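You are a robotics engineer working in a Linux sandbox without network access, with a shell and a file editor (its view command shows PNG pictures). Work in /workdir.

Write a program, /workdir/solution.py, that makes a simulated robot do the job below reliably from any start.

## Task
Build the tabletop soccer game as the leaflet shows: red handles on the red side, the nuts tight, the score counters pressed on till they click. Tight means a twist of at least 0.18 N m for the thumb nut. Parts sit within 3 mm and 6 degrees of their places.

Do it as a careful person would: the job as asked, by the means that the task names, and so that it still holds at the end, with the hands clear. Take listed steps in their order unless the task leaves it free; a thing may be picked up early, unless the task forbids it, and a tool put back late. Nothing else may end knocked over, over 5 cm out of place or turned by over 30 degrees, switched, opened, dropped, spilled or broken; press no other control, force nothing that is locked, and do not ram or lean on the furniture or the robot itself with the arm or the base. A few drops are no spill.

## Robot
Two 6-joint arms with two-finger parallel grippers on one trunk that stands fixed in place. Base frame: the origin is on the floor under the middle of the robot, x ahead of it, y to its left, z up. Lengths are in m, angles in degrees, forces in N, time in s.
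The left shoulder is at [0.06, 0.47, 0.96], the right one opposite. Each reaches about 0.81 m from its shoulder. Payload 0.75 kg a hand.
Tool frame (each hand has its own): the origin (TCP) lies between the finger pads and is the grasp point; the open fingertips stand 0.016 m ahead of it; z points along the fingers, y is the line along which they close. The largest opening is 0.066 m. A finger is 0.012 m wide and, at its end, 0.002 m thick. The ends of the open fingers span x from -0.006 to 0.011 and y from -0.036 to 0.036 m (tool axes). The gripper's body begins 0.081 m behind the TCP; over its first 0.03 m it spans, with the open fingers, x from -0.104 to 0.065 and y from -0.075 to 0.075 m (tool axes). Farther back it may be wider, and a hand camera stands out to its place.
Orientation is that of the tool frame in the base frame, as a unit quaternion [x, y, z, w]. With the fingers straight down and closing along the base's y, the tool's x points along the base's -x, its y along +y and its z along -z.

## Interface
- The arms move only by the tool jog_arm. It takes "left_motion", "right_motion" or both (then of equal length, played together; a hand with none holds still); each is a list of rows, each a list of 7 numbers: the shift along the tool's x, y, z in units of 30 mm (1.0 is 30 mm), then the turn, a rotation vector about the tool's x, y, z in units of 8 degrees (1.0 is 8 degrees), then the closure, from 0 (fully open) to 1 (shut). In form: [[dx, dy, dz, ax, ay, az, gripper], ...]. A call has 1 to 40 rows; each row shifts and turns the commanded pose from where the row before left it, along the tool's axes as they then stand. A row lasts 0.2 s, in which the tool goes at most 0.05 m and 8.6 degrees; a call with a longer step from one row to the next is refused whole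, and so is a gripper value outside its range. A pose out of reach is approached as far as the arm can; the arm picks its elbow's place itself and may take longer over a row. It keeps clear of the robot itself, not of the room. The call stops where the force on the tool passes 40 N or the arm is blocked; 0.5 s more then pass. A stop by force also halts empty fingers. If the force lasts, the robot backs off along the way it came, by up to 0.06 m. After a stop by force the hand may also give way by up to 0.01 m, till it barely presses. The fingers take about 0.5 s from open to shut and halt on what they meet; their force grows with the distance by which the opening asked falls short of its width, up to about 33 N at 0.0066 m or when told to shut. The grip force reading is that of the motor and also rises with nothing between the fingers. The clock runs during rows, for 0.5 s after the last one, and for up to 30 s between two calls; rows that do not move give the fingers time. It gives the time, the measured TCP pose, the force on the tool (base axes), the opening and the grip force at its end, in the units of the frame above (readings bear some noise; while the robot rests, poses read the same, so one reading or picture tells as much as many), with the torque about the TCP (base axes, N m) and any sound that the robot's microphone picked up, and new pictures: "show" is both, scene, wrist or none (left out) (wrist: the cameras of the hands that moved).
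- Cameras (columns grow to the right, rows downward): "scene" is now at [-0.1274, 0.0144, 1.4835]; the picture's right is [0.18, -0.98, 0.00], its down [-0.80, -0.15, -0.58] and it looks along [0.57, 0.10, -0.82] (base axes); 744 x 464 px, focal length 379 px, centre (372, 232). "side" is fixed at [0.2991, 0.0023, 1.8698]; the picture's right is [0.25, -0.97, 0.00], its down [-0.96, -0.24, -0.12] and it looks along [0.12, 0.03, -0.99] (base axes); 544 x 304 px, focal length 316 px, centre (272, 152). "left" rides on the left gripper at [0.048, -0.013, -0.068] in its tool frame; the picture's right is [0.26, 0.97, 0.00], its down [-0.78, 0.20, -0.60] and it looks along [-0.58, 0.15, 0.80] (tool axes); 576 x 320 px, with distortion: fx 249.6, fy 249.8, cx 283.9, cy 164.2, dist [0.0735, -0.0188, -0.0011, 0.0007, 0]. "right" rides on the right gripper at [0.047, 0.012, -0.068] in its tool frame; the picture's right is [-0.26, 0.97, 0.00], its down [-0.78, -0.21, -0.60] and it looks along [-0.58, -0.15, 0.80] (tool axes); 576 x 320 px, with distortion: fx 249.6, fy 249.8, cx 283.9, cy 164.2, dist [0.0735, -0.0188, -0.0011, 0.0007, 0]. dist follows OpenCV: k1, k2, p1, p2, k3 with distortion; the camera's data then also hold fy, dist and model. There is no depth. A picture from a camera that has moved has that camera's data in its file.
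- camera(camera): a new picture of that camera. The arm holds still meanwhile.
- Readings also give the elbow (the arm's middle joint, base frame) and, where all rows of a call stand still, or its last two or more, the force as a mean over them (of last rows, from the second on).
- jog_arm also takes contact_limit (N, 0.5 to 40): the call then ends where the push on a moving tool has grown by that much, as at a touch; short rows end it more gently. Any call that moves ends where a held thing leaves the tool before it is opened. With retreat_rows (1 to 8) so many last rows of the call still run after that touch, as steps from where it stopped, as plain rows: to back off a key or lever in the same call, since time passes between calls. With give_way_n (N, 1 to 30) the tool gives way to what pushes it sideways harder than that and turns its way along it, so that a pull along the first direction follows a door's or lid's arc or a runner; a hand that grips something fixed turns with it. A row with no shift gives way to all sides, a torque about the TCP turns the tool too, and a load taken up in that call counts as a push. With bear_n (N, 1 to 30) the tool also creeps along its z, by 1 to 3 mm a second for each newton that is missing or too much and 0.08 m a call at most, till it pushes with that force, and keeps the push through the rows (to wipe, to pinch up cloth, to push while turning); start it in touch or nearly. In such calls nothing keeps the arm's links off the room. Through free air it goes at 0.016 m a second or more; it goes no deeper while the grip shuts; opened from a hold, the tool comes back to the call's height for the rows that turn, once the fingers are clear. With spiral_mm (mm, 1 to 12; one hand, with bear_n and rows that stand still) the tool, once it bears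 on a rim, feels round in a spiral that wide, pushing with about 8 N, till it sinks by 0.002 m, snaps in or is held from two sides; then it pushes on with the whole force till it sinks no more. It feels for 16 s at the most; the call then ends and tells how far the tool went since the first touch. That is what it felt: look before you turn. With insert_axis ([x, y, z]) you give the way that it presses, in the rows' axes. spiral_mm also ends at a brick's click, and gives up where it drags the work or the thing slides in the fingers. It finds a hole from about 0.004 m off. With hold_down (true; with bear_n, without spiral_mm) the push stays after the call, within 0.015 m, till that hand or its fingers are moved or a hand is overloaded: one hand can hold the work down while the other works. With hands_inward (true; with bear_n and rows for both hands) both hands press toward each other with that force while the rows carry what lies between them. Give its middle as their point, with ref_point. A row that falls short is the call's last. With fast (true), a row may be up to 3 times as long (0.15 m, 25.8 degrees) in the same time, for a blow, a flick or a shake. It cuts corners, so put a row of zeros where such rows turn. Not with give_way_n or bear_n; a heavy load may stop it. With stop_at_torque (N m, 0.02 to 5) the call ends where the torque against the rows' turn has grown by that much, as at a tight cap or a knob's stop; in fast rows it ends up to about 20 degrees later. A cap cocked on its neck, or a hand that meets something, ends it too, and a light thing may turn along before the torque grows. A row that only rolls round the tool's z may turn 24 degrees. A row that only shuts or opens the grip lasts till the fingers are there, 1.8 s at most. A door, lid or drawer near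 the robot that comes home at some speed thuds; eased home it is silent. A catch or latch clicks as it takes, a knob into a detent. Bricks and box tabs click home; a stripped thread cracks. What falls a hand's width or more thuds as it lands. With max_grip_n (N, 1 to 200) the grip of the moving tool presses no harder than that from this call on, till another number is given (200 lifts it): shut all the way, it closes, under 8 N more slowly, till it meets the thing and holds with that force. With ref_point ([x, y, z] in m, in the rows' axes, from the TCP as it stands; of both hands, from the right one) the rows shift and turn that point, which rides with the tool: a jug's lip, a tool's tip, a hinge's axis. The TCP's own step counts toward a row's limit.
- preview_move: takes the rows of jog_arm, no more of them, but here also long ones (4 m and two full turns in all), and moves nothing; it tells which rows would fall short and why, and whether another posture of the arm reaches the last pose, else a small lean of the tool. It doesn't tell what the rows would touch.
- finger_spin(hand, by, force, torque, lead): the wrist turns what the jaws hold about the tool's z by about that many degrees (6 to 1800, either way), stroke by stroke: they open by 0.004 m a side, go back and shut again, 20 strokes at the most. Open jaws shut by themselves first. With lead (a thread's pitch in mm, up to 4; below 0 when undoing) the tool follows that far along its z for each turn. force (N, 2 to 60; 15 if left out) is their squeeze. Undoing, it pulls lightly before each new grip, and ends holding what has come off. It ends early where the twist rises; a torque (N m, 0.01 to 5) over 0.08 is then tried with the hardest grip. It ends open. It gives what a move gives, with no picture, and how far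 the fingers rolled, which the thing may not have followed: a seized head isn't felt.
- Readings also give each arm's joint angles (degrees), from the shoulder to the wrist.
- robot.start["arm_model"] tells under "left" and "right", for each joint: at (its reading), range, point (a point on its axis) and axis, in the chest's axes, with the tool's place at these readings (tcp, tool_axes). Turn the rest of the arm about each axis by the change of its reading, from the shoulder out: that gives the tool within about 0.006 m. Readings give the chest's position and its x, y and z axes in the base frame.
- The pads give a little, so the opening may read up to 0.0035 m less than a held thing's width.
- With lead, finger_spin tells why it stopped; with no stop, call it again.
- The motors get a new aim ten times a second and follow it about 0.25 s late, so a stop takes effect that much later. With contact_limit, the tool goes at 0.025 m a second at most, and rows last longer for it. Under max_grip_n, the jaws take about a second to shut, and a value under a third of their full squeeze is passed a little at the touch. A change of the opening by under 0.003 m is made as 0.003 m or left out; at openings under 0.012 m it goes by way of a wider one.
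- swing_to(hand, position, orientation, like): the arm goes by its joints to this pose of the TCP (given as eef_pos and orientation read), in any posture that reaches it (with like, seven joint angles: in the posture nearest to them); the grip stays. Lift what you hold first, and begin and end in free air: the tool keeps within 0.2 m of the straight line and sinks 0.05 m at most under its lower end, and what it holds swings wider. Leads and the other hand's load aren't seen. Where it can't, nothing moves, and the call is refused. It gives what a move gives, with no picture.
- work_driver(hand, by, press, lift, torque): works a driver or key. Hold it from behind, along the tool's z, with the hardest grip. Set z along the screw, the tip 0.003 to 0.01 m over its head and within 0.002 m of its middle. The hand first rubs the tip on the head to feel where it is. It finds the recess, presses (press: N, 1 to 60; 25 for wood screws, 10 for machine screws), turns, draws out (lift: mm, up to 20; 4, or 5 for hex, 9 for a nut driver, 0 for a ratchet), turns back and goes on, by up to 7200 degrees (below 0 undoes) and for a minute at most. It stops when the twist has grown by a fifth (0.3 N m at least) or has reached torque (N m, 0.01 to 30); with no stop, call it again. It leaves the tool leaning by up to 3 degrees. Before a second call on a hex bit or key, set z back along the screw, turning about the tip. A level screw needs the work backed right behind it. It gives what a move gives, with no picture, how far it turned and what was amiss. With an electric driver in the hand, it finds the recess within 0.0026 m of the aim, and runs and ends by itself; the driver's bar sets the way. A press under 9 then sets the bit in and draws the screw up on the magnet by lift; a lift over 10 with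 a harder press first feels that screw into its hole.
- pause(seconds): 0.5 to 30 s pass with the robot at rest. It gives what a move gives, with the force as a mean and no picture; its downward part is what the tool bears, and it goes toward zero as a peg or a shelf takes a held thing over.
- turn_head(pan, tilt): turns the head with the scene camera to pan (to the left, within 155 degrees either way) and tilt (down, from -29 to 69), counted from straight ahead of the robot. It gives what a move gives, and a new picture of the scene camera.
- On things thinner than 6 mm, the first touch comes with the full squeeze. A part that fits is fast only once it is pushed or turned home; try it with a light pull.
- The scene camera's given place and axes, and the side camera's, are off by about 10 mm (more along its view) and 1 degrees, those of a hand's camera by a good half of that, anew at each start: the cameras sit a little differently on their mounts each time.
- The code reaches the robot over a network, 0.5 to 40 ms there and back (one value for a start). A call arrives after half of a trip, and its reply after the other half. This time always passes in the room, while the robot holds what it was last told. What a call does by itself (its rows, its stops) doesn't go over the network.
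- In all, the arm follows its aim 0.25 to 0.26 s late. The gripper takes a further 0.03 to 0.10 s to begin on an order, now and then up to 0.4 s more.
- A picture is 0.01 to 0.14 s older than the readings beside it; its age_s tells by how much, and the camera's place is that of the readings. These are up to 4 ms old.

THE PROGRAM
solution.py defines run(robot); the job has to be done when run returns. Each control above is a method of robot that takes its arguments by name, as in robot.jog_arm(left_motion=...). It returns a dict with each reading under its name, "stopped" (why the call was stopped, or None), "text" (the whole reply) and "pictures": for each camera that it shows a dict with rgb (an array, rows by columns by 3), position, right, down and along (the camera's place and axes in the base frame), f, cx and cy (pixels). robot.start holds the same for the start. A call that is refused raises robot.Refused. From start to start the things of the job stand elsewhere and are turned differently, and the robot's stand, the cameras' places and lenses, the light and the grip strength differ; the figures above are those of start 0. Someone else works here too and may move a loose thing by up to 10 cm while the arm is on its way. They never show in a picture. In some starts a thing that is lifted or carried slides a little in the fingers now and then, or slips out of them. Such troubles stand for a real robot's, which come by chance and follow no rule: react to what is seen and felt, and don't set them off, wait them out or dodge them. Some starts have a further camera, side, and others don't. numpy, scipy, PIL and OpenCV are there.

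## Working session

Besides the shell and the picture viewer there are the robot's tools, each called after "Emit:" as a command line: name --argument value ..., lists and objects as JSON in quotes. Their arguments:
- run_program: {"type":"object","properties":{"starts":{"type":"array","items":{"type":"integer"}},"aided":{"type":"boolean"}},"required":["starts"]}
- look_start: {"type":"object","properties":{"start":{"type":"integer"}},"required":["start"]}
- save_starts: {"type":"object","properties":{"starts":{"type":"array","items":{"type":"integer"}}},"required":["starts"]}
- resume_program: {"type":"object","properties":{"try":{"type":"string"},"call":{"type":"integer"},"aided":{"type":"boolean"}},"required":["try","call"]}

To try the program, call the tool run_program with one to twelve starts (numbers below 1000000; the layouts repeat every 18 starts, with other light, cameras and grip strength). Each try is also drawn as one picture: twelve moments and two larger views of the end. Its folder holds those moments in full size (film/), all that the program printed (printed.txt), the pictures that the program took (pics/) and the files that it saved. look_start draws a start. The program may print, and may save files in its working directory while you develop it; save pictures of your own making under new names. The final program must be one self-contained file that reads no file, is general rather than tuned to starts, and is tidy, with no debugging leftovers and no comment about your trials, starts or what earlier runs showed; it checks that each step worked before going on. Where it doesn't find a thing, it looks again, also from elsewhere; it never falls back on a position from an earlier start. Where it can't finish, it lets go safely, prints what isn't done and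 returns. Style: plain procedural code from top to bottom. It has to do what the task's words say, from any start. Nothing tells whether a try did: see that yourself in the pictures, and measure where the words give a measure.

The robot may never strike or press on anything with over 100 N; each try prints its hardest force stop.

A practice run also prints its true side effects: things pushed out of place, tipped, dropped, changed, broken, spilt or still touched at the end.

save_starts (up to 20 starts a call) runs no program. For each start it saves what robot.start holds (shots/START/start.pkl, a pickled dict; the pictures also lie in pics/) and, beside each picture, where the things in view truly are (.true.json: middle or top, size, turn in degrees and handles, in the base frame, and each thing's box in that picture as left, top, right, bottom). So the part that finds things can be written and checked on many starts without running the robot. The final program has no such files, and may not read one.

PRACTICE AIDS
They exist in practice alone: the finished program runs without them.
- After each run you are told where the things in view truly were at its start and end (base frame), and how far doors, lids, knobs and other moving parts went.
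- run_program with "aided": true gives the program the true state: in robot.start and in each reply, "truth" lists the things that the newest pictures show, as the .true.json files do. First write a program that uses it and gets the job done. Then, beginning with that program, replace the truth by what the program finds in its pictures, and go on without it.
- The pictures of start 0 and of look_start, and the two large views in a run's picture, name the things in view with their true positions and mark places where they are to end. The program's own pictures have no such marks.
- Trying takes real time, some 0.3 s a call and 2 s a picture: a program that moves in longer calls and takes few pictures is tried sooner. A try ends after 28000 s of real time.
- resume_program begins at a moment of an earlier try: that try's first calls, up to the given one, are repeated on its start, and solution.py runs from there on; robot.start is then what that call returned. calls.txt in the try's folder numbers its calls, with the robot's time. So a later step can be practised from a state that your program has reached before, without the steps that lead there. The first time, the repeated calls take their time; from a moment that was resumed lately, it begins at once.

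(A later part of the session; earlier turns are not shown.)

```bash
    """Looks at the part and takes it one stage further. True once it is seen in its place, and is fast if it has to be."""
    box = THINGS["box"]
    if not box["checked"] and not locate(box):
        raise RuntimeError("the box isn't to be seen")
    if not locate(part):
        raise RuntimeError("it isn't to be seen")
    seat, across, above = seating(part)
    print("seating %s: across %.1f above %.1f" % (part["name"], across, above))  # DEV
    if part["fast"] and max(across, above) < 3 or part["kind"] not in ("nut", "counter") and np.hypot(across, above) < 2.4:
        part.update(fitted=True, seat=seat, T=box["T"] @ seat)
        return True
    part["fast"] = False
    if part["kind"] == "nut" and across < 3.5 and above < 7.8 and (above < 4.5 or part.pop("just placed", False)):
        screw_down(part)
    elif part["kind"] == "counter" and across < 3 and above < 5 and part.pop("just placed", False):
        press_on(part)
    else:
        place(box, levelled(box["T"]))
        hop = plan_hop(part)
        print("plan", part["name"], hop["hand"], round(hop["cost"], 1), tiltof(hop["before"] @ hop["grasp"]), tiltof(hop["after"] @ hop["grasp"]), show(hop["after"]), hop["last"])  # DEV
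        if not np.isfinite(hop["cost"]):
            raise RuntimeError("no grasp reaches it")
        pick(part, hop)
        if hop["last"]:
            FITTERS[part["kind"]](hop["hand"], inverse(box["T"]) @ hop["after"])
            part["just placed"] = True
        else:
            set_down(hop["hand"], hop["after"])
    return False


def assemble():
    """Fits the parts in the leaflet's order; within a step, the one that is easiest to take comes first."""
    for names in STEPS:
        while parts := [THINGS[name] for name in names if not THINGS[name]["fitted"]]:
            part = parts[0] if len(parts) == 1 else min(parts, key=lambda part: np.inf if part["T"] is None else plan_hop(part)["cost"])
            if not persist(part["name"], advance, part):
                return
            checkpoint(part["name"].replace(" ", "_"))  # DEV


def clear_hands():
    for hand in HANDS:
        free_hand(hand)
        park(hand)
    return True


def run(robot):
    robot = Spy(robot)  # DEV
    wake(robot)
    list_things()
    if persist("bearings", get_bearings, times=4):
        checkpoint("cal")  # DEV
        persist("parts", take_stock, times=3)
        checkpoint("stock")  # DEV
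        persist("box", bring_box, times=6)
        checkpoint("box")  # DEV
        assemble()
    persist("hands", clear_hands, times=4)
    undone = [name for names in STEPS for name in names if not THINGS[name]["fitted"]]
    print("Not fitted: " + ", ".join(undone) if undone else "The game is built.")
E
python - <<'E'
s=open('/workdir/probe2.py').read()
s=s[:s.index('def free_seats')]+'''def tiltof(T): return round(np.degrees(np.arccos(min(1,-T[2,2]))))
'''
s=s.replace("('T','fitted','seat','done','hint')","('T','fitted','seat','checked','fast','misses','just placed')")
s=s.replace("STATE.clear(); STATE.update(s,","STATE.clear(); STATE.update(heard='',letdowns=[]); STATE.update(s,")
s=s.replace("'sound','heard','click','thud','spiral','left the','short'","'sound','heard','click','thud','spiral','left the','short'")
s=s.replace("view['rgb'].astype(np.uint8))","view['rgb'].astype(np.uint8))").replace("pickle.dump((dict(view,layers={},rgb=view['rgb'].astype(np.uint8))","pickle.dump((dict(view,layers={},hidden=np.packbits(view['hidden']),rgb=cv2.imencode('.jpg',view['rgb'].astype(np.uint8),[1,97])[1])")
s=s.replace("def keep(view,tag,items=()):\n    KEEP[0]+=1\n","def keep(view,tag,items=()):\n    KEEP[0]+=1; print(' v%d'%KEEP[0],end='' if tag.startswith('hand') else '\\n')\n")
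s+='''def load(f):
    v,items,st=pickle.load(open(f,'rb'))
    if v['rgb'].ndim<3: v['rgb']=cv2.imdecode(v['rgb'],1); v['hidden']=np.unpackbits(v['hidden'])[:v['rgb'][...,0].size].reshape(v['rgb'].shape[:2])>0
    v['rgb']=v['rgb'].astype(np.float32); return v,items,st
'''
open('/workdir/probe2.py','w').write(s)
E
cat probe2.py | tail -22; df -h /workdir | tail -1; du -sh runs
```

```text
            return r
        return f
def extra(r): return [l for l in r['text'].split('\n') if l and not l.startswith(('left','right','chest','head','clock','It is shown'))]
def strip(): return {n:{k:t[k] for k in t if k in('T','fitted','seat','checked','fast','misses','just placed')} for n,t in THINGS.items()}
def checkpoint(tag):
    n=STATE['robot'].n
    pickle.dump(({h:dict(a,holds=a['holds'] and a['holds']['name']) for h,a in ARMS.items()},{k:v for k,v in STATE.items() if k not in('robot','reply')},strip(),n),open('ck_%s.pkl'%tag,'wb'))
    print('== checkpoint',tag,'call',n,'clock',STATE['reply'].get('clock'),'cpu %.0f'%time.process_time())
def restore(robot,path):
    a,s,t,n=pickle.load(open(path,'rb')); list_things(); STATE.clear(); STATE.update(heard='',letdowns=[]); STATE.update(s,robot=robot,reply=robot.start); robot.n=n
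    for k in t: THINGS[k].update(t[k])
    for h in a: ARMS[h]=dict(a[h],holds=a[h]['holds'] and THINGS[a[h]['holds']])
KEEP=[0]
def keep(view,tag,items=()):
    KEEP[0]+=1; print(' v%d'%KEEP[0],end='' if tag.startswith('hand') else '\n')
    pickle.dump((dict(view,layers={},hidden=np.packbits(view['hidden']),rgb=cv2.imencode('.jpg',view['rgb'].astype(np.uint8),[1,97])[1]),[(t['name'],T) for t,T in items],strip()),open('view_%03d_%s.pkl'%(KEEP[0],tag.replace(' ','_')),'wb'))
def show(T): return '(%.1f %.1f %.1f yaw %.1f tilt %.1f)'%(*T[:3,3]*1000,yaw_of(T),np.degrees(np.arccos(np.clip(T[2,2],-1,1))))
def tiltof(T): return round(np.degrees(np.arccos(min(1,-T[2,2]))))
def load(f):
    v,items,st=pickle.load(open(f,'rb'))
    if v['rgb'].ndim<3: v['rgb']=cv2.imdecode(v['rgb'],1); v['hidden']=np.unpackbits(v['hidden'])[:v['rgb'][...,0].size].reshape(v['rgb'].shape[:2])>0
    v['rgb']=v['rgb'].astype(np.float32); return v,items,st
/dev/vda        252G  2.2G   79G   3% /
644M	runs
```

```bash
cd /workdir; ls; wc -l src/*.py probe2.py; cat mk.sh
```

```text
cache
cal14.pkl
dev.py
geo.py
m_box.py
m_x.py
main.py
mk.sh
mkcache.py
old
pics
probe2.py
runs
shapefit.py
shots
solution.py
src
start0
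t.py
t_box.py
t_plan.py
t_survey.py
truth.py
util.py
v
vv.py
zoom.py
   140 src/a_geometry.py
   246 src/b_arms.py
   258 src/c_vision.py
   203 src/d_parts.py
   218 src/e_seeing.py
   252 src/f_moving.py
   112 src/g_box.py
   158 src/h_planning.py
   115 src/i_handling.py
   220 src/j_fitting.py
   117 src/k_job.py
    35 probe2.py
  2074 total
cat src/*.py probe2.py ${1:-main.py} > solution.py
```

```bash
cd /workdir; cat src/a_*.py src/b_*.py src/c_*.py
```

```text
import cv2
import numpy as np
from scipy.optimize import least_squares
from scipy.spatial import ConvexHull
from scipy.spatial.transform import Rotation

MM = 0.001
DEG = np.pi / 180
UP = np.array([0.0, 0.0, 1.0])


# ---------------------------------------------------------------- poses (4 x 4 matrices, also in stacks)

def pose(p=(0, 0, 0), R=np.eye(3)):
    p, R = np.asarray(p, float), np.asarray(R, float)
    T = np.zeros(np.broadcast_shapes(p.shape[:-1], R.shape[:-2]) + (4, 4))
    T[..., :3, :3], T[..., :3, 3], T[..., 3, 3] = R, p, 1
    return T


def rotation(vector):
    vector = np.asarray(vector, float)
    return Rotation.from_rotvec(vector.reshape(-1, 3)).as_matrix().reshape(vector.shape[:-1] + (3, 3))


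def turn(axis, degrees):
    """A pose that turns about 'x', 'y', 'z' or a unit vector."""
    axis = np.eye(3)["xyz".index(axis)] if isinstance(axis, str) else np.asarray(axis)
    return pose(R=rotation(np.asarray(degrees)[..., None] * DEG * axis))


def shift(x=0.0, y=0.0, z=0.0):
    return pose(np.stack(np.broadcast_arrays(x, y, z), -1))


def inverse(T):
    R = np.swapaxes(T[..., :3, :3], -1, -2)
    return pose(-(R @ T[..., :3, 3:])[..., 0], R)


def apply(T, points):
    """Points (n x 3) under a pose, or under each pose of a stack."""
    points = np.asarray(points, float)
    if points.ndim == 1:
        return T[..., :3, :3] @ points + T[..., :3, 3]
    return points @ np.swapaxes(T[..., :3, :3], -1, -2) + T[..., None, :3, 3]


def turn_of(T):
    """The rotation vector of a pose, in degrees."""
    return Rotation.from_matrix(T[:3, :3]).as_rotvec() / DEG


def nudged(T, x):
    """T shifted by x[:3] (mm) and turned about its own origin by x[3:] (degrees), both in the outer axes."""
    x = np.asarray(x, float)
    return pose(T[..., :3, 3] + x[..., :3] * MM, rotation(x[..., 3:] * DEG) @ T[..., :3, :3])


def nudge_between(A, B):
    """The x for which nudged(A, x) is B."""
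    return np.r_[(B[:3, 3] - A[:3, 3]) / MM, turn_of(B @ inverse(A))]


def yaw_of(T):
    return np.arctan2(T[..., 1, 0], T[..., 0, 0]) / DEG


def wrapped(degrees):
    return (degrees + 180) % 360 - 180


def length(v):
    return np.linalg.norm(v, axis=-1)


def ramp(x, zero_at, one_at):
    return np.clip((x - zero_at) / (one_at - zero_at), 0, 1)


# ---------------------------------------------------------------- solids made of coloured convex pieces (mm)

def block(x0, x1, y0, y1, z0, z1):
    return np.array([[x, y, z] for x in (x0, x1) for y in (y0, y1) for z in (z0, z1)], float)


def prism(outline, axis, start, end):
    return np.array([np.insert(np.array(p, float), axis, t) for p in outline for t in (start, end)])


def lathe(profile, axis=2, at=(0, 0, 0), sides=16):
    """A turned piece; the profile lists (place along the axis, radius)."""
    angles = np.arange(sides) * 2 * np.pi / sides
    return np.array([np.insert([r * np.cos(a), r * np.sin(a)], axis, h) for h, r in profile for a in angles]) + at


def solid(pieces, step=2.0, rounding=0.0):
    """Face planes, corners and points along the edges of a list of (colour, corners). The edges of thick pieces are rounded."""
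    planes, first, corners, marks = [], [], [], []
    for colour, points in pieces:
        points = np.asarray(points, float) * MM
        radius = rounding * MM * (colour != "other" and np.ptp(points, axis=0).min() > 2 * MM)
        hull = ConvexHull(points)
        faces, face = np.unique(np.round(hull.equations, 6) + 0.0, axis=0, return_inverse=True)
        face = face.ravel()
        first.append(len(planes))
        planes += list(faces)
        corners.append(points[hull.vertices])
        for s, neighbours in enumerate(hull.neighbors):
            for j, t in enumerate(neighbours):
                n1, n2 = faces[face[s], :3], faces[face[t], :3]
                a, b = points[np.delete(hull.simplices[s], j)]
                span = length(b - a)
                if t > s and n1 @ n2 < 0.9999 and span > 0.5 * MM:
                    count = max(1, round(span / MM / step))
                    along = (np.arange(count)[:, None] + 0.5) / count
                    marks.append(np.c_[a + (b - a) * along, np.tile(np.r_[(b - a) / span, n1, n2, radius], (count, 1))])
    marks = np.vstack(marks)
    return dict(planes=np.array(planes, np.float32), first=np.array(first), corners=corners,
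                colours=np.array([COLOURS.index(c) for c, _ in pieces] + [-1]),
                p=marks[:, :3], tangent=marks[:, 3:6], n1=marks[:, 6:9], n2=marks[:, 9:12], radius=marks[:, 12:])


def cast(model, C, rays):
    """Depth, colour and face normal met by camera rays; C is the solid's pose in the camera."""
    planes = model["planes"]
    slope = planes[:, :3] @ (rays @ C[:3, :3]).T.astype(np.float32)
    slope[np.abs(slope) < 1e-9] = 1e-9
    t = -(planes[:, :3] @ inverse(C)[:3, 3] + planes[:, 3]).astype(np.float32)[:, None] / slope
    entries = np.where(slope < 0, t, -np.inf)
    near = np.maximum.reduceat(entries, model["first"])
    far = np.minimum.reduceat(np.where(slope > 0, t, np.inf), model["first"])
    near = np.where((near <= far) & (near > 0), near, np.inf)
    piece, depth = near.argmin(0), near.min(0)
    owner = np.searchsorted(model["first"], np.arange(len(planes)), "right") - 1
    face = np.where(owner[:, None] == piece, entries, -np.inf).argmax(0)
    return depth, model["colours"][np.where(np.isfinite(depth), piece, -1)], planes[face, :3]


COLOURS = ["red", "blue", "yellow", "green", "brown", "tan", "cream", "black", "other"]


# ---------------------------------------------------------------- the arms

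TABLE = 0.74
HANDS = ("left", "right")
SIDE = {"left": 1, "right": -1}
OPEN = 0.066
UPPER_ARM, FOREARM, WRIST_TO_TCP = np.hypot(0.06, 0.3), 0.3, 0.2
ELBOW_BEND = np.arctan2(0.06, 0.3) / DEG

STATE = {}  # the robot, its last reply and what is known about the table
ARMS = {}   # for each hand: the commanded pose, the grip, what it holds, and its calibration


def shoulder(hand):
    return np.array([0.06, 0.47 * SIDE[hand], 0.96])


def arm_pose(hand, q):
    """The tool's pose at the six moving joints' angles."""
    q = np.asarray(q, float)
    T = pose(shoulder(hand)) @ turn("z", q[..., 0]) @ turn("y", q[..., 1]) @ shift(0.06, 0, 0.3) @ turn("y", q[..., 2])
    return T @ shift(z=FOREARM) @ turn("z", q[..., 3]) @ turn("y", q[..., 4]) @ turn("z", q[..., 5]) @ shift(z=WRIST_TO_TCP)


def arm_joints(hand, T):
    """The joint angles for a pose of the tool; beyond reach, those of the stretched arm."""
    wrist = T[..., :3, 3] - WRIST_TO_TCP * T[..., :3, 2] - shoulder(hand)
    d = np.clip(length(wrist), 0.1, UPPER_ARM + FOREARM - 1e-6)
    swing = np.arctan2(wrist[..., 1], wrist[..., 0]) / DEG
    slope = np.arccos(wrist[..., 2] / length(wrist))
    upper = (slope - np.arccos((UPPER_ARM ** 2 + d * d - FOREARM ** 2) / (2 * UPPER_ARM * d))) / DEG - ELBOW_BEND
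    fore = (slope + np.arccos((FOREARM ** 2 + d * d - UPPER_ARM ** 2) / (2 * FOREARM * d))) / DEG
    M = inverse(turn("z", swing) @ turn("y", fore)) @ T
    return np.stack([swing, upper, fore - upper, np.arctan2(M[..., 1, 2], M[..., 0, 2]) / DEG,
                     np.arccos(M[..., 2, 2].clip(-1, 1)) / DEG, np.arctan2(M[..., 2, 1], -M[..., 2, 0]) / DEG], -1)


def strain(hand, T):
    """0 for a comfortable posture, more near the arm's limits, infinite beyond them."""
    q = arm_joints(hand, T)
    margins = np.stack([(64 - q[..., 1]) / 15, (q[..., 2] - 24) / 30, (165 - q[..., 2]) / 15, (115 - np.abs(q[..., 3])) / 40,
                        (q[..., 4] - 14) / 16, (120 - q[..., 4]) / 12, (166 - np.abs(q[..., 5])) / 25], -1)
    return np.where(margins.min(-1) > 0, np.square(1 - margins.clip(0, 1)).sum(-1), np.inf)


def call(control, **arguments):
    """Works one of the robot's controls, and keeps its reply and what was heard. Mishaps raise RuntimeError."""
    try:
        STATE["reply"] = getattr(STATE["robot"], control)(**arguments)
    except STATE["robot"].Refused as refusal:
        raise RuntimeError("%s was refused: %s" % (control, refusal))
    STATE["heard"] += "".join(line for line in STATE["reply"]["text"].splitlines() if line.startswith("heard"))
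    return STATE["reply"]


def read_pose(hand):
    reply = STATE["reply"]
    return pose(reply[hand + "_eef_pos"], Rotation.from_quat(reply[hand + "_orientation"]).as_matrix())


def read_joints(hand):
    return arm_joints(hand, read_pose(hand))


def opening(hand):
    return STATE["reply"][hand + "_opening"]


def tool_pose(hand):
    """Where the tool truly is: the readings with the joints' calibrated offsets."""
    return arm_pose(hand, read_joints(hand) + ARMS[hand]["offsets"])


def joints_for(hand, T):
    """The readings at which the tool truly is at T."""
    return arm_joints(hand, T) - ARMS[hand]["offsets"]


def lags(hand, q):
    """Reading minus command of each joint (friction and weight) while its angle grows, and while it shrinks."""
    out = length(apply(arm_pose(hand, q), [0, 0, -0.1])[:2] - shoulder(hand)[:2])
    usual = [[-0.16, 0.2, -0.2, -0.3, -0.15, -0.2], [0.24, 0.2 + 4.4 * out, 0.95, 0.22, 0.4, 0.25]]
    return usual + ARMS[hand]["trim"]


def commands_for(hand, path, rest):
    """Commands that lead each joint through its friction along the path; at rest they lie amid the dead band."""
    arm, commands = ARMS[hand], []
    for q in path:
        moving = np.abs(q - arm["planned"]) > 0.04
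        arm["way"] = np.where(moving, np.sign(q - arm["planned"]), arm["way"])
        arm["planned"] = np.where(moving, q, arm["planned"])
        growing, shrinking = lags(hand, q)
        middle = arm["planned"] - (growing + shrinking) / 2
        commands.append(middle + arm["way"] * (shrinking - growing) / 2)
    if rest:
        commands += [commands[-1]] * 3 + [middle]
    return arm_pose(hand, commands)


def rows_between(A, B, count, closure):
    D = inverse(A) @ B
    steps = [np.eye(4)] + [pose(D[:3, 3] * k / count, rotation(turn_of(D) * DEG * k / count)) for k in range(1, count + 1)]
    steps = [inverse(a) @ b for a, b in zip(steps, steps[1:])]
    return [[*(S[:3, 3] / 0.03), *(turn_of(S) / 8), closure] for S in steps]


def lose_aim(hand):
    """After a control has moved the hand by itself, the command is only known to lie near the reading."""
    q = read_joints(hand)
    ARMS[hand].update(aim=arm_pose(hand, q - lags(hand, q).mean(0)), planned=q, way=np.zeros(6), lost=True)


def command(aims, **options):
    """Plays commanded poses, equally many for each hand given."""
    rows = {hand: [] for hand in aims}
    for step in zip(*aims.values()):
        moves = [inverse(ARMS[hand]["aim"]) @ T for hand, T in zip(aims, step)]
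        only_roll = all(length(D[:3, 3]) + length(D[:2, 2]) < 1e-9 for D in moves)
        count = int(max(max(length(D[:3, 3]) / 0.045, length(turn_of(D)) / (16 if only_roll else 8)) for D in moves)) + 1
        for hand, T in zip(aims, step):
            rows[hand] += rows_between(ARMS[hand]["aim"], T, count, ARMS[hand]["closure"])
            ARMS[hand]["aim"] = T
    for first in range(0, len(rows[hand]), 40):
        reply = call("jog_arm", **{hand + "_motion": rows[hand][first:first + 40] for hand in aims}, **options)
        if reply["stopped"] or "short by" in reply["text"]:
            print([l for l in reply["text"].splitlines() if "short" in l or "stop" in l or "force" in l or "eef" in l])  # DEV
            for hand in aims:
                lose_aim(hand)
            raise RuntimeError("the arm was stopped: %s" % (reply["stopped"] or "a row fell short"))


def follow(paths, rest=True, free=True):
    """Leads the hands along paths of joint readings. Free moves teach how far the joints lag."""
    before = {hand: read_joints(hand) for hand in paths}
    for hand in paths:
        if rest:
            ARMS[hand]["planned"] = before[hand]
    command({hand: commands_for(hand, path, rest) for hand, path in paths.items()})
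    for hand, path in paths.items():
        arm = ARMS[hand]
        if free:
            miss = (read_joints(hand) - arm["planned"]).clip(-0.7, 0.7) * (np.abs(arm["planned"] - before[hand]) > 0.04)
            arm["trim"] = (arm["trim"] + miss * np.where(arm["way"] == [[1], [-1]], 0.7, 0.2)).clip(-2.5, 2.5)
        if rest:
            arm["way"] = np.zeros(6)


def eased(count):
    """Shares of a way that begin and end slowly."""
    u = np.arange(1, count + 1) / count
    return (u + u * u * (3 - 2 * u)) / 2


def line(A, B, step=12 * MM):
    """Poses along the straight way from A to B."""
    x = nudge_between(A, B)
    return nudged(A, eased(int(max(length(x[:3]) * MM / step, length(x[3:]) / 4)) + 1)[:, None] * x)


def raised(T, height):
    return shift(z=height) @ T


def glide(hand, T, step=12 * MM, free=True):
    follow({hand: joints_for(hand, line(tool_pose(hand), T, step))}, free=free)


def settle(hand, T, within=0.7):
    """Brings the tool to T in free air, to within so many mm if it can."""
    for _ in range(4):
        glide(hand, T)
        miss = nudge_between(tool_pose(hand), T)
        if length(miss[:3]) < within and length(miss[3:]) < 0.4 * within:
            break


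def feel(hand, z, give=2.5, step=1.5, first=0):
    """Lowers the tool to the height z in short steps, until it stays behind by about `give` mm (2 to 3 N each). Gives the mm left."""
    start, least = tool_pose(hand), np.inf
    ARMS[hand]["planned"] = read_joints(hand)
    trace = []  # DEV
    way = (start[2, 3] - z) / MM
    for down in np.linspace(min(max(first, step), way), way, int(max(way - max(first, step), 0) / step + 1.9)):
        follow({hand: [joints_for(hand, raised(start, -down * MM))]}, rest=False, free=False)
        behind, push = (tool_pose(hand) - start)[2, 3] / MM + down, STATE["reply"][hand + "_ft_force"][2]
        trace.append("%.1f/%.0f" % (behind, push))  # DEV
        least = min(least, push, 3)
        if behind + np.clip((push - least) / 3, 0, 2.5) > give + 1.5:
            break
    print("    feel", *trace[-8:], "drift", nudge_between(start, tool_pose(hand))[:2].round(1))  # DEV
    return (tool_pose(hand)[2, 3] - z) / MM


def relax(hand):
    """Takes the push off the tool where it stands."""
    ARMS[hand].update(planned=read_joints(hand), way=np.zeros(6))
    follow({hand: [read_joints(hand)]}, rest=False, free=False)


def roll(hand, degrees, wait=0):
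    """Turns the wrist alone, and holds still for `wait` rows."""
    arm = ARMS[hand]
    angles = [*np.linspace(0, degrees, int(abs(degrees) / 90) + 2)[1:]] + [degrees] * wait
    command({hand: arm["aim"] @ turn("z", angles)})
    arm["planned"] = arm["planned"] + [0, 0, 0, 0, 0, degrees]


def set_opening(hand, width, force=200):
    ARMS[hand]["closure"] = float(np.clip(1 - width / OPEN, 0, 1))
    command({hand: [ARMS[hand]["aim"]] * 4}, max_grip_n=force)


def regain_aim(hand):
    """Tells the arm to be where it is, so that its command is known again."""
    if ARMS[hand]["lost"]:
        lose_aim(hand)
        T, ARMS[hand]["lost"] = ARMS[hand]["aim"], False
< truncated lines 361-367 >
... = arm_joints(hand, A), arm_joints(hand, B)
    way = length(np.diff(arm_pose(hand, np.linspace(a, b, 9))[:, :3, 3], axis=0)).sum()
    return a + eased(int(fineness * max(way / 0.03, np.abs(b - a).max() / 6)) + 1)[:, None] * (b - a)


def pointing(heading, tilt, roll=0.0):
    """The tool's turn with the fingers leaning by `tilt` toward `heading`, then rolled about their own axis."""
    return turn("z", heading) @ turn("y", 180 - np.asarray(tilt)) @ turn("z", roll)


def wake(robot):
    STATE.clear()
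    STATE.update(robot=robot, reply=robot.start, heard="", front=0.4, letdowns=[])
    for hand in HANDS:
        lens = view_of(robot.start["pictures"][hand])
        mount = inverse(read_pose(hand)) @ lens["T"]
        ARMS[hand] = {"offsets": np.zeros(6), "trim": np.zeros((2, 6)), "given mount": mount, "mount": mount,
                      "lens": dict(K=lens["K"], hidden=lens["hidden"]), "closure": 0.0, "holds": None}
        lose_aim(hand)
        regain_aim(hand)


# ---------------------------------------------------------------- pictures

def view_of(picture):
    """A picture without distortion, with its camera's matrix K and given pose T."""
    K = np.array([[picture["f"], 0, picture["cx"]], [0, picture.get("fy", picture["f"]), picture["cy"]], [0, 0, 1.0]])
    rgb = picture["rgb"].astype(np.float32)
    hidden = np.zeros(rgb.shape[:2], bool)
    if "dist" in picture:
        u, v = cv2.initUndistortRectifyMap(K, np.array(picture["dist"]), None, K, rgb.shape[1::-1], cv2.CV_32F)
        rgb = cv2.remap(rgb, u, v, cv2.INTER_CUBIC, borderMode=cv2.BORDER_REPLICATE).clip(0, 255)
        hidden = (u < 2) | (v < 2) | (u > rgb.shape[1] - 3) | (v > rgb.shape[0] - 3)
    hidden[:2] = hidden[-2:] = hidden[:, :2] = hidden[:, -2:] = True
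    left, _, right = np.linalg.svd(np.c_[picture["right"], picture["down"], picture["along"]])
    return dict(K=K, rgb=rgb, hidden=hidden, T=pose(picture["position"], left @ right), white=np.ones(3), layers={})


def project(view, points):
    """Pixels of points in the camera's frame."""
    K = view["K"]
    return points[..., :2] / np.maximum(points[..., 2:], 1e-3) * K[[0, 1], [0, 1]] + K[:2, 2]


def rays_of(view, pixels):
    K, pixels = view["K"], np.asarray(pixels, float)
    return np.concatenate([(pixels - K[:2, 2]) / K[[0, 1], [0, 1]], np.ones(pixels.shape[:-1] + (1,))], -1)


def on_plane(view, pixels, z):
    """Where the pixels' rays meet the level plane at height z."""
    d = rays_of(view, pixels) @ view["T"][:3, :3].T
    return view["T"][:3, 3] + d * (z - view["T"][2, 3]) / np.minimum(d[..., 2:], -1e-3)


def at_pixels(image, pixels, *layer):
    u = np.clip(pixels[..., 0] + 0.5, 0, image.shape[-1] - 1).astype(int)
    v = np.clip(pixels[..., 1] + 0.5, 0, image.shape[-2] - 1).astype(int)
    return image[layer + (v, u)]


def between_pixels(image, pixels):
    pixels = pixels.astype(np.float32)
    return cv2.remap(image, pixels[..., 0], pixels[..., 1], cv2.INTER_LINEAR, borderMode=cv2.BORDER_REPLICATE)


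def white_of(views):
    """A camera's colour cast, from the grey table top."""
    greys = [np.ones((20, 3))]
    for view in views:
        rgb = cv2.blur(view["rgb"], (5, 5))[::4, ::4]
        spots = on_plane(view, np.mgrid[:view["rgb"].shape[0]:4, :view["rgb"].shape[1]:4][::-1].transpose(1, 2, 0), TABLE)
        top = rgb.max(2)
        grey = (top > 70) & (top < 245) & (rgb.min(2) > 0.72 * top) & ~view["hidden"][::4, ::4]
        grey &= (np.abs(spots[..., 0] - 0.55) < 0.25) & (np.abs(spots[..., 1]) < 0.6)
        greys.append(rgb[grey] / rgb[grey].mean(1, keepdims=True))
    return np.median(np.vstack(greys), 0)


def colour_maps(view):
    """For each of COLOURS, how much each pixel looks like it (0 to 1)."""
    rgb = cv2.GaussianBlur(view["rgb"], (0, 0), 0.6) / view["white"].astype(np.float32) / 255 + 0.01
    hue, sat, value = cv2.split(cv2.cvtColor(rgb, cv2.COLOR_RGB2HSV))
    hue = (hue + 60) % 360 - 60

    def band(a, b, c, d):
        return ramp(hue, a, b) * ramp(hue, d, c) * ramp(value, 0.06, 0.14)

    return [band(-30, -15, 8, 15) * ramp(sat, 0.35, 0.55),
            band(185, 200, 235, 255) * ramp(sat, 0.25, 0.42),
            band(35, 41, 60, 70) * ramp(sat, 0.52, 0.66),
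            band(65, 85, 150, 170) * ramp(sat, 0.2, 0.38),
            band(8, 14, 27, 33) * ramp(sat, 0.4, 0.55),
            band(22, 29, 46, 56) * ramp(sat, 0.2, 0.32) * ramp(sat, 0.7, 0.58),
            band(15, 28, 60, 75) * ramp(sat, 0.04, 0.1) * ramp(sat, 0.38, 0.26) * ramp(value, 0.22, 0.38),
            ramp(value, 0.42, 0.22) * ramp(sat * value, 0.11, 0.05),
            np.zeros_like(hue)]


def layers(view, blur):
    """The colour maps and the edge strength in eight directions (0 to 255), smeared over about `blur` pixels."""
    if 0 not in view["layers"]:
        smooth = cv2.GaussianBlur(np.sqrt(view["rgb"] + 10), (0, 0), 0.7)
        gx, gy = cv2.Sobel(smooth, -1, 1, 0) / 8, cv2.Sobel(smooth, -1, 0, 1) / 8
        xx, yy, xy = (gx * gx).sum(2), (gy * gy).sum(2), (gx * gy).sum(2)
        strength = ramp(np.sqrt(xx + yy), 0.12, 0.6)
        angle = np.arctan2(2 * xy, xx - yy) / 2
        maps = colour_maps(view) + [strength * np.cos(angle - k * np.pi / 8) ** 8 for k in range(8)]
        view["layers"][0] = [(255 * layer).astype(np.uint8) for layer in maps]
    if blur not in view["layers"]:
        shown = ~view["hidden"]
        gains = [1] * len(COLOURS) + [0.75 + 0.5 * blur] * 8
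        view["layers"][blur] = np.array([cv2.convertScaleAbs(cv2.GaussianBlur(layer * shown, (0, 0), blur), alpha=gain) * shown
                                         for layer, gain in zip(view["layers"][0], gains)])
    return view["layers"][blur]


def shade(view, mask, points, value):
    """Paints the convex shape of points (camera frame) into a mask."""
    if points[:, 2].min() > 0.01:
        cv2.fillConvexPoly(mask, cv2.convexHull(np.rint(project(view, points)).astype(np.int32)), value)


def in_sight(view, points, blockers):
    """Which points (camera frame) lie in the open picture and behind none of the blockers (solid, pose in the camera)."""
    clear = (points[:, 2] > 0.02) & ~at_pixels(view["hidden"], project(view, points))
    for model, C in blockers:
        if clear.any():
            clear[clear] = cast(model, C, points[clear] / points[clear, 2:])[0] > points[clear, 2] - 1.5 * MM
    return clear


def outline(view, model, C, blockers=(), most=500):
    """The solid's visible edge points: places (its own frame), normals in the picture, and the colours on both sides."""
    sight = model["p"] - inverse(C)[:3, 3]
    front1, front2 = (model["n1"] * sight).sum(1) < 0, (model["n2"] * sight).sum(1) < 0
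    crease = (model["n1"] * model["n2"]).sum(1) < 0.75
    chosen = np.flatnonzero((front1 != front2) | (front1 & crease))
    chosen = chosen[in_sight(view, apply(C, model["p"][chosen]), ())]
    if len(chosen) > 2 * most:
        chosen = chosen[np.linspace(0, len(chosen) - 1, 2 * most).astype(int)]
    points = apply(C, model["p"][chosen])
    pixels = project(view, points)
    along = project(view, points + model["tangent"][chosen] @ C[:3, :3].T * 1e-4) - pixels
    normals = np.c_[-along[:, 1], along[:, 0]] / (length(along)[:, None] + 1e-12)
    depth1, colour1, face1 = cast(model, C, rays_of(view, pixels - 0.25 * normals))
    depth2, colour2, face2 = cast(model, C, rays_of(view, pixels + 0.25 * normals))
    real = np.abs(np.minimum(depth1, depth2) - points[:, 2]) < MM + 0.006 * points[:, 2]
    real &= (colour1 != colour2) | ((face1 * face2).sum(1) < 0.75)
    real[real] = in_sight(view, points[real], blockers)
    p, tangent, n1, n2, radius = (model[key][chosen[real]] for key in ("p", "tangent", "n1", "n2", "radius"))
    outward = np.cross(tangent, sight[chosen[real]])
    outward = np.where((front1 != front2)[chosen[real], None], outward * (outward * (n1 + n2)).sum(1, keepdims=True), n1 + n2)
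    inset = outward / (length(outward)[:, None] + 1e-15) - (n1 + n2) / (1 + (n1 * n2).sum(1, keepdims=True).clip(0, 1))
    return p + radius * inset, normals[real], colour1[real], colour2[real]


def template(view, model, C, blockers=(), most=150):
    """Points of the solid (its own frame) with the layer that each should show, and weights."""
    places, normals, colour1, colour2 = outline(view, model, C, blockers, most)
    if len(places) < 8:
        return None
    points = apply(C, places)
    pixels = project(view, points)
    low, high = pixels.min(0), pixels.max(0)
    spots = rays_of(view, low + (high - low) * (np.arange(2 * most)[:, None] * [0.7548777, 0.5698403] % 1))
    depth, colour, _ = cast(model, C, spots)
    inner = (colour >= 0) & (colour != COLOURS.index("other"))
    spots, colour = spots[inner] * depth[inner, None], colour[inner]
    inner = in_sight(view, spots, blockers)
    spots, colour = spots[inner], colour[inner]
    border = colour1 != colour2
    direction = np.round(np.arctan2(normals[:, 1], normals[:, 0]) / (np.pi / 8)).astype(int) % 8
    edge_weight = np.where(border, 1, 0.4)
    parts = [(points, len(COLOURS) + direction, 0.5 * edge_weight / edge_weight.sum()),
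             (spots, colour, np.full(len(spots), 0.3 / max(len(spots), 1)))]
    share = 0.2 / max(((colour1 >= 0) & border).sum() + ((colour2 >= 0) & border).sum(), 1)
    for own, side in ((colour1, -1), (colour2, 1)):
        k = border & (own >= 0)
        for sign in (1, -1):
            beside = rays_of(view, pixels[k] + 1.5 * side * sign * normals[k]) * points[k, 2:]
            parts.append((beside, own[k], np.full(k.sum(), sign * share)))
    points, layer, weight = (np.concatenate(column) for column in zip(*parts))
    return apply(inverse(C), points), layer, weight


def rating(view, pattern, poses, blur):
    """How well the template fits at each pose (in the camera): about 0.8 for a clean match, 0.2 for none."""
    places, layer, weight = pattern
    stack = layers(view, blur)
    _, rows, columns = stack.shape
    lenses = ((view["K"] + [[0, 0, 0.5], [0, 0, 0.5], [0, 0, 0]]) @ poses[:, :3]).astype(np.float32)
    points = np.vstack([places.T, np.ones(len(places))]).astype(np.float32)
    fits = []
    for part in np.array_split(lenses, len(lenses) // 200 + 1):
        depth = np.maximum(part[:, 2] @ points, 1e-3)
        u = (part[:, 0] @ points / depth).clip(0, columns - 1).astype(np.int32)
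        v = (part[:, 1] @ points / depth).clip(0, rows - 1).astype(np.int32)
        fits.append(stack.take(v * columns + u + (layer * rows * columns).astype(np.int32)) @ weight.astype(np.float32))
    return np.concatenate(fits) / 255


def search(view, model, T, spread, blockers=(), tries=500, rounds=2):
    """The best matching pose near T; the matrix `spread` turns unit noise into nudges."""
    eye = inverse(view["T"])
    blockers = [(m, eye @ B) for m, B in blockers]
    random = np.random.default_rng(0)
    middle, cover, best = np.zeros(6), np.eye(6), 0.0
    scale = view["K"][0, 0] * MM / max((eye @ T)[2, 3], 0.05)
    blurs = [b for b in (8, 4, 2) if b <= 0.6 * scale * spread[0, 0]] + [1]
    for blur in blurs:
        pattern = template(view, model, eye @ nudged(T, spread @ middle), blockers)
        if pattern is None:
            return T, 0.0
        for _ in range(rounds):
            x = middle + random.standard_normal((tries, 6)) @ np.linalg.cholesky(cover).T
            x[0] = middle
            fit = rating(view, pattern, eye @ nudged(T, x @ spread.T), blur)
            top = np.argsort(0.002 * (x * x).sum(1) - fit)[:tries // 20]
            middle, best = x[top[0]], fit[top[0]]
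            cover = 1.3 * (x[top] - middle).T @ (x[top] - middle) / len(top) + 0.1 * cover
    return nudged(T, spread @ middle), best


def nearest_edges(view, pixels, normals, colour1, colour2, reach):
    """How far along its normal the picture's edge lies from each pixel, and how clear it is."""
    steps = np.arange(-reach - 1.5, reach + 1.51, 0.5)
    lines = pixels[:, None] + steps[:, None] * normals[:, None]
    sideways = np.c_[normals[:, 1], -normals[:, 0]][:, None]
    profile = sum(between_pixels(view["rgb"], lines + k * sideways) for k in (-1, 0, 1)) / 3
    change = length(profile[:, 4:] - profile[:, :-4])
    stack, steps = layers(view, 1), steps[2:-2]
    agreement = 0
    for colour, sign in ((colour1, -1), (colour2, 1)):
        shown = at_pixels(stack, lines, colour[:, None]) / 255 * ((colour >= 0) & (colour1 != colour2))[:, None]
        agreement = agreement + sign * (shown[:, 4:] - shown[:, :-4])
    peak = (change > np.roll(change, 1, 1)) & (change >= np.roll(change, -1, 1)) & (change > 8)
    peak[:, [0, -1]] = False
    peak &= ~at_pixels(view["hidden"], lines[:, 2:-2])
    merit = peak * np.sqrt(np.minimum(change, 80)) * np.exp(1.5 * agreement - (steps / reach) ** 2)
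    row, best = np.arange(len(pixels)), merit.argmax(1).clip(1, len(steps) - 2)
    a, b, c = change[row, best - 1], change[row, best], change[row, best + 1]
    offset = steps[best] + 0.25 * (a - c) / np.minimum(a - 2 * b + c, -1e-6)
    return offset, np.where(merit.max(1) > 0, np.minimum(b / 30, 1), 0)


def edge_terms(view, model, T, blockers, reach):
    """Edge offsets (pixels), their weights and how they change with a nudge of T."""
    eye = inverse(view["T"])
    places, normals, colour1, colour2 = outline(view, model, eye @ T, [(m, eye @ B) for m, B in blockers])
    if not len(places):
        return np.zeros((0, 6)), np.zeros(0), np.zeros(0)
    points = apply(eye @ T, places)
    pixels = project(view, points)
    offset, weight = nearest_edges(view, pixels, normals, colour1, colour2, reach)
    pull = np.c_[normals, -(normals * points[:, :2]).sum(1) / points[:, 2]] * view["K"][0, 0] / points[:, 2:]
    pull = pull @ eye[:3, :3]
    _, cell, crowd = np.unique((pixels // 6) @ [1, 4096], return_inverse=True, return_counts=True)
    weight = weight * np.where(colour1 == colour2, 0.5, 1) / crowd[cell]
    return np.c_[pull * MM, np.cross(places @ T[:3, :3].T, pull) * DEG], offset, weight


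def refine(views, model, T, spread, blockers=(), expected=None, reaches=(3, 2, 1.5, 1.5)):
    """Fits the solid's edges to the pictures. Gives the pose, the share of edges met and the pose's information matrix."""
    expected = T if expected is None else expected
    prior = np.linalg.inv(spread @ spread.T)
    for reach in reaches:
        J, offset, clarity = (np.concatenate(c) for c in zip(*[edge_terms(v, model, T, blockers, reach) for v in views]))
        if len(offset) < 8:
            return T, 0.0, prior
        x, back = np.zeros(6), nudge_between(T, expected)
        for width in (reach, 0.6 * reach, 0.4 * reach, 0.4 * reach):
            weight = 2 * clarity / (1 + ((offset - J @ x) / width) ** 2) ** 2
            information = J.T @ (J * weight[:, None]) + prior
            x = np.linalg.solve(information, J.T @ (weight * offset) + prior @ back)
        met = np.mean((np.abs(offset - J @ x) < 0.8) & (clarity > 0))
        T = nudged(T, x)
    return T, met, information
```

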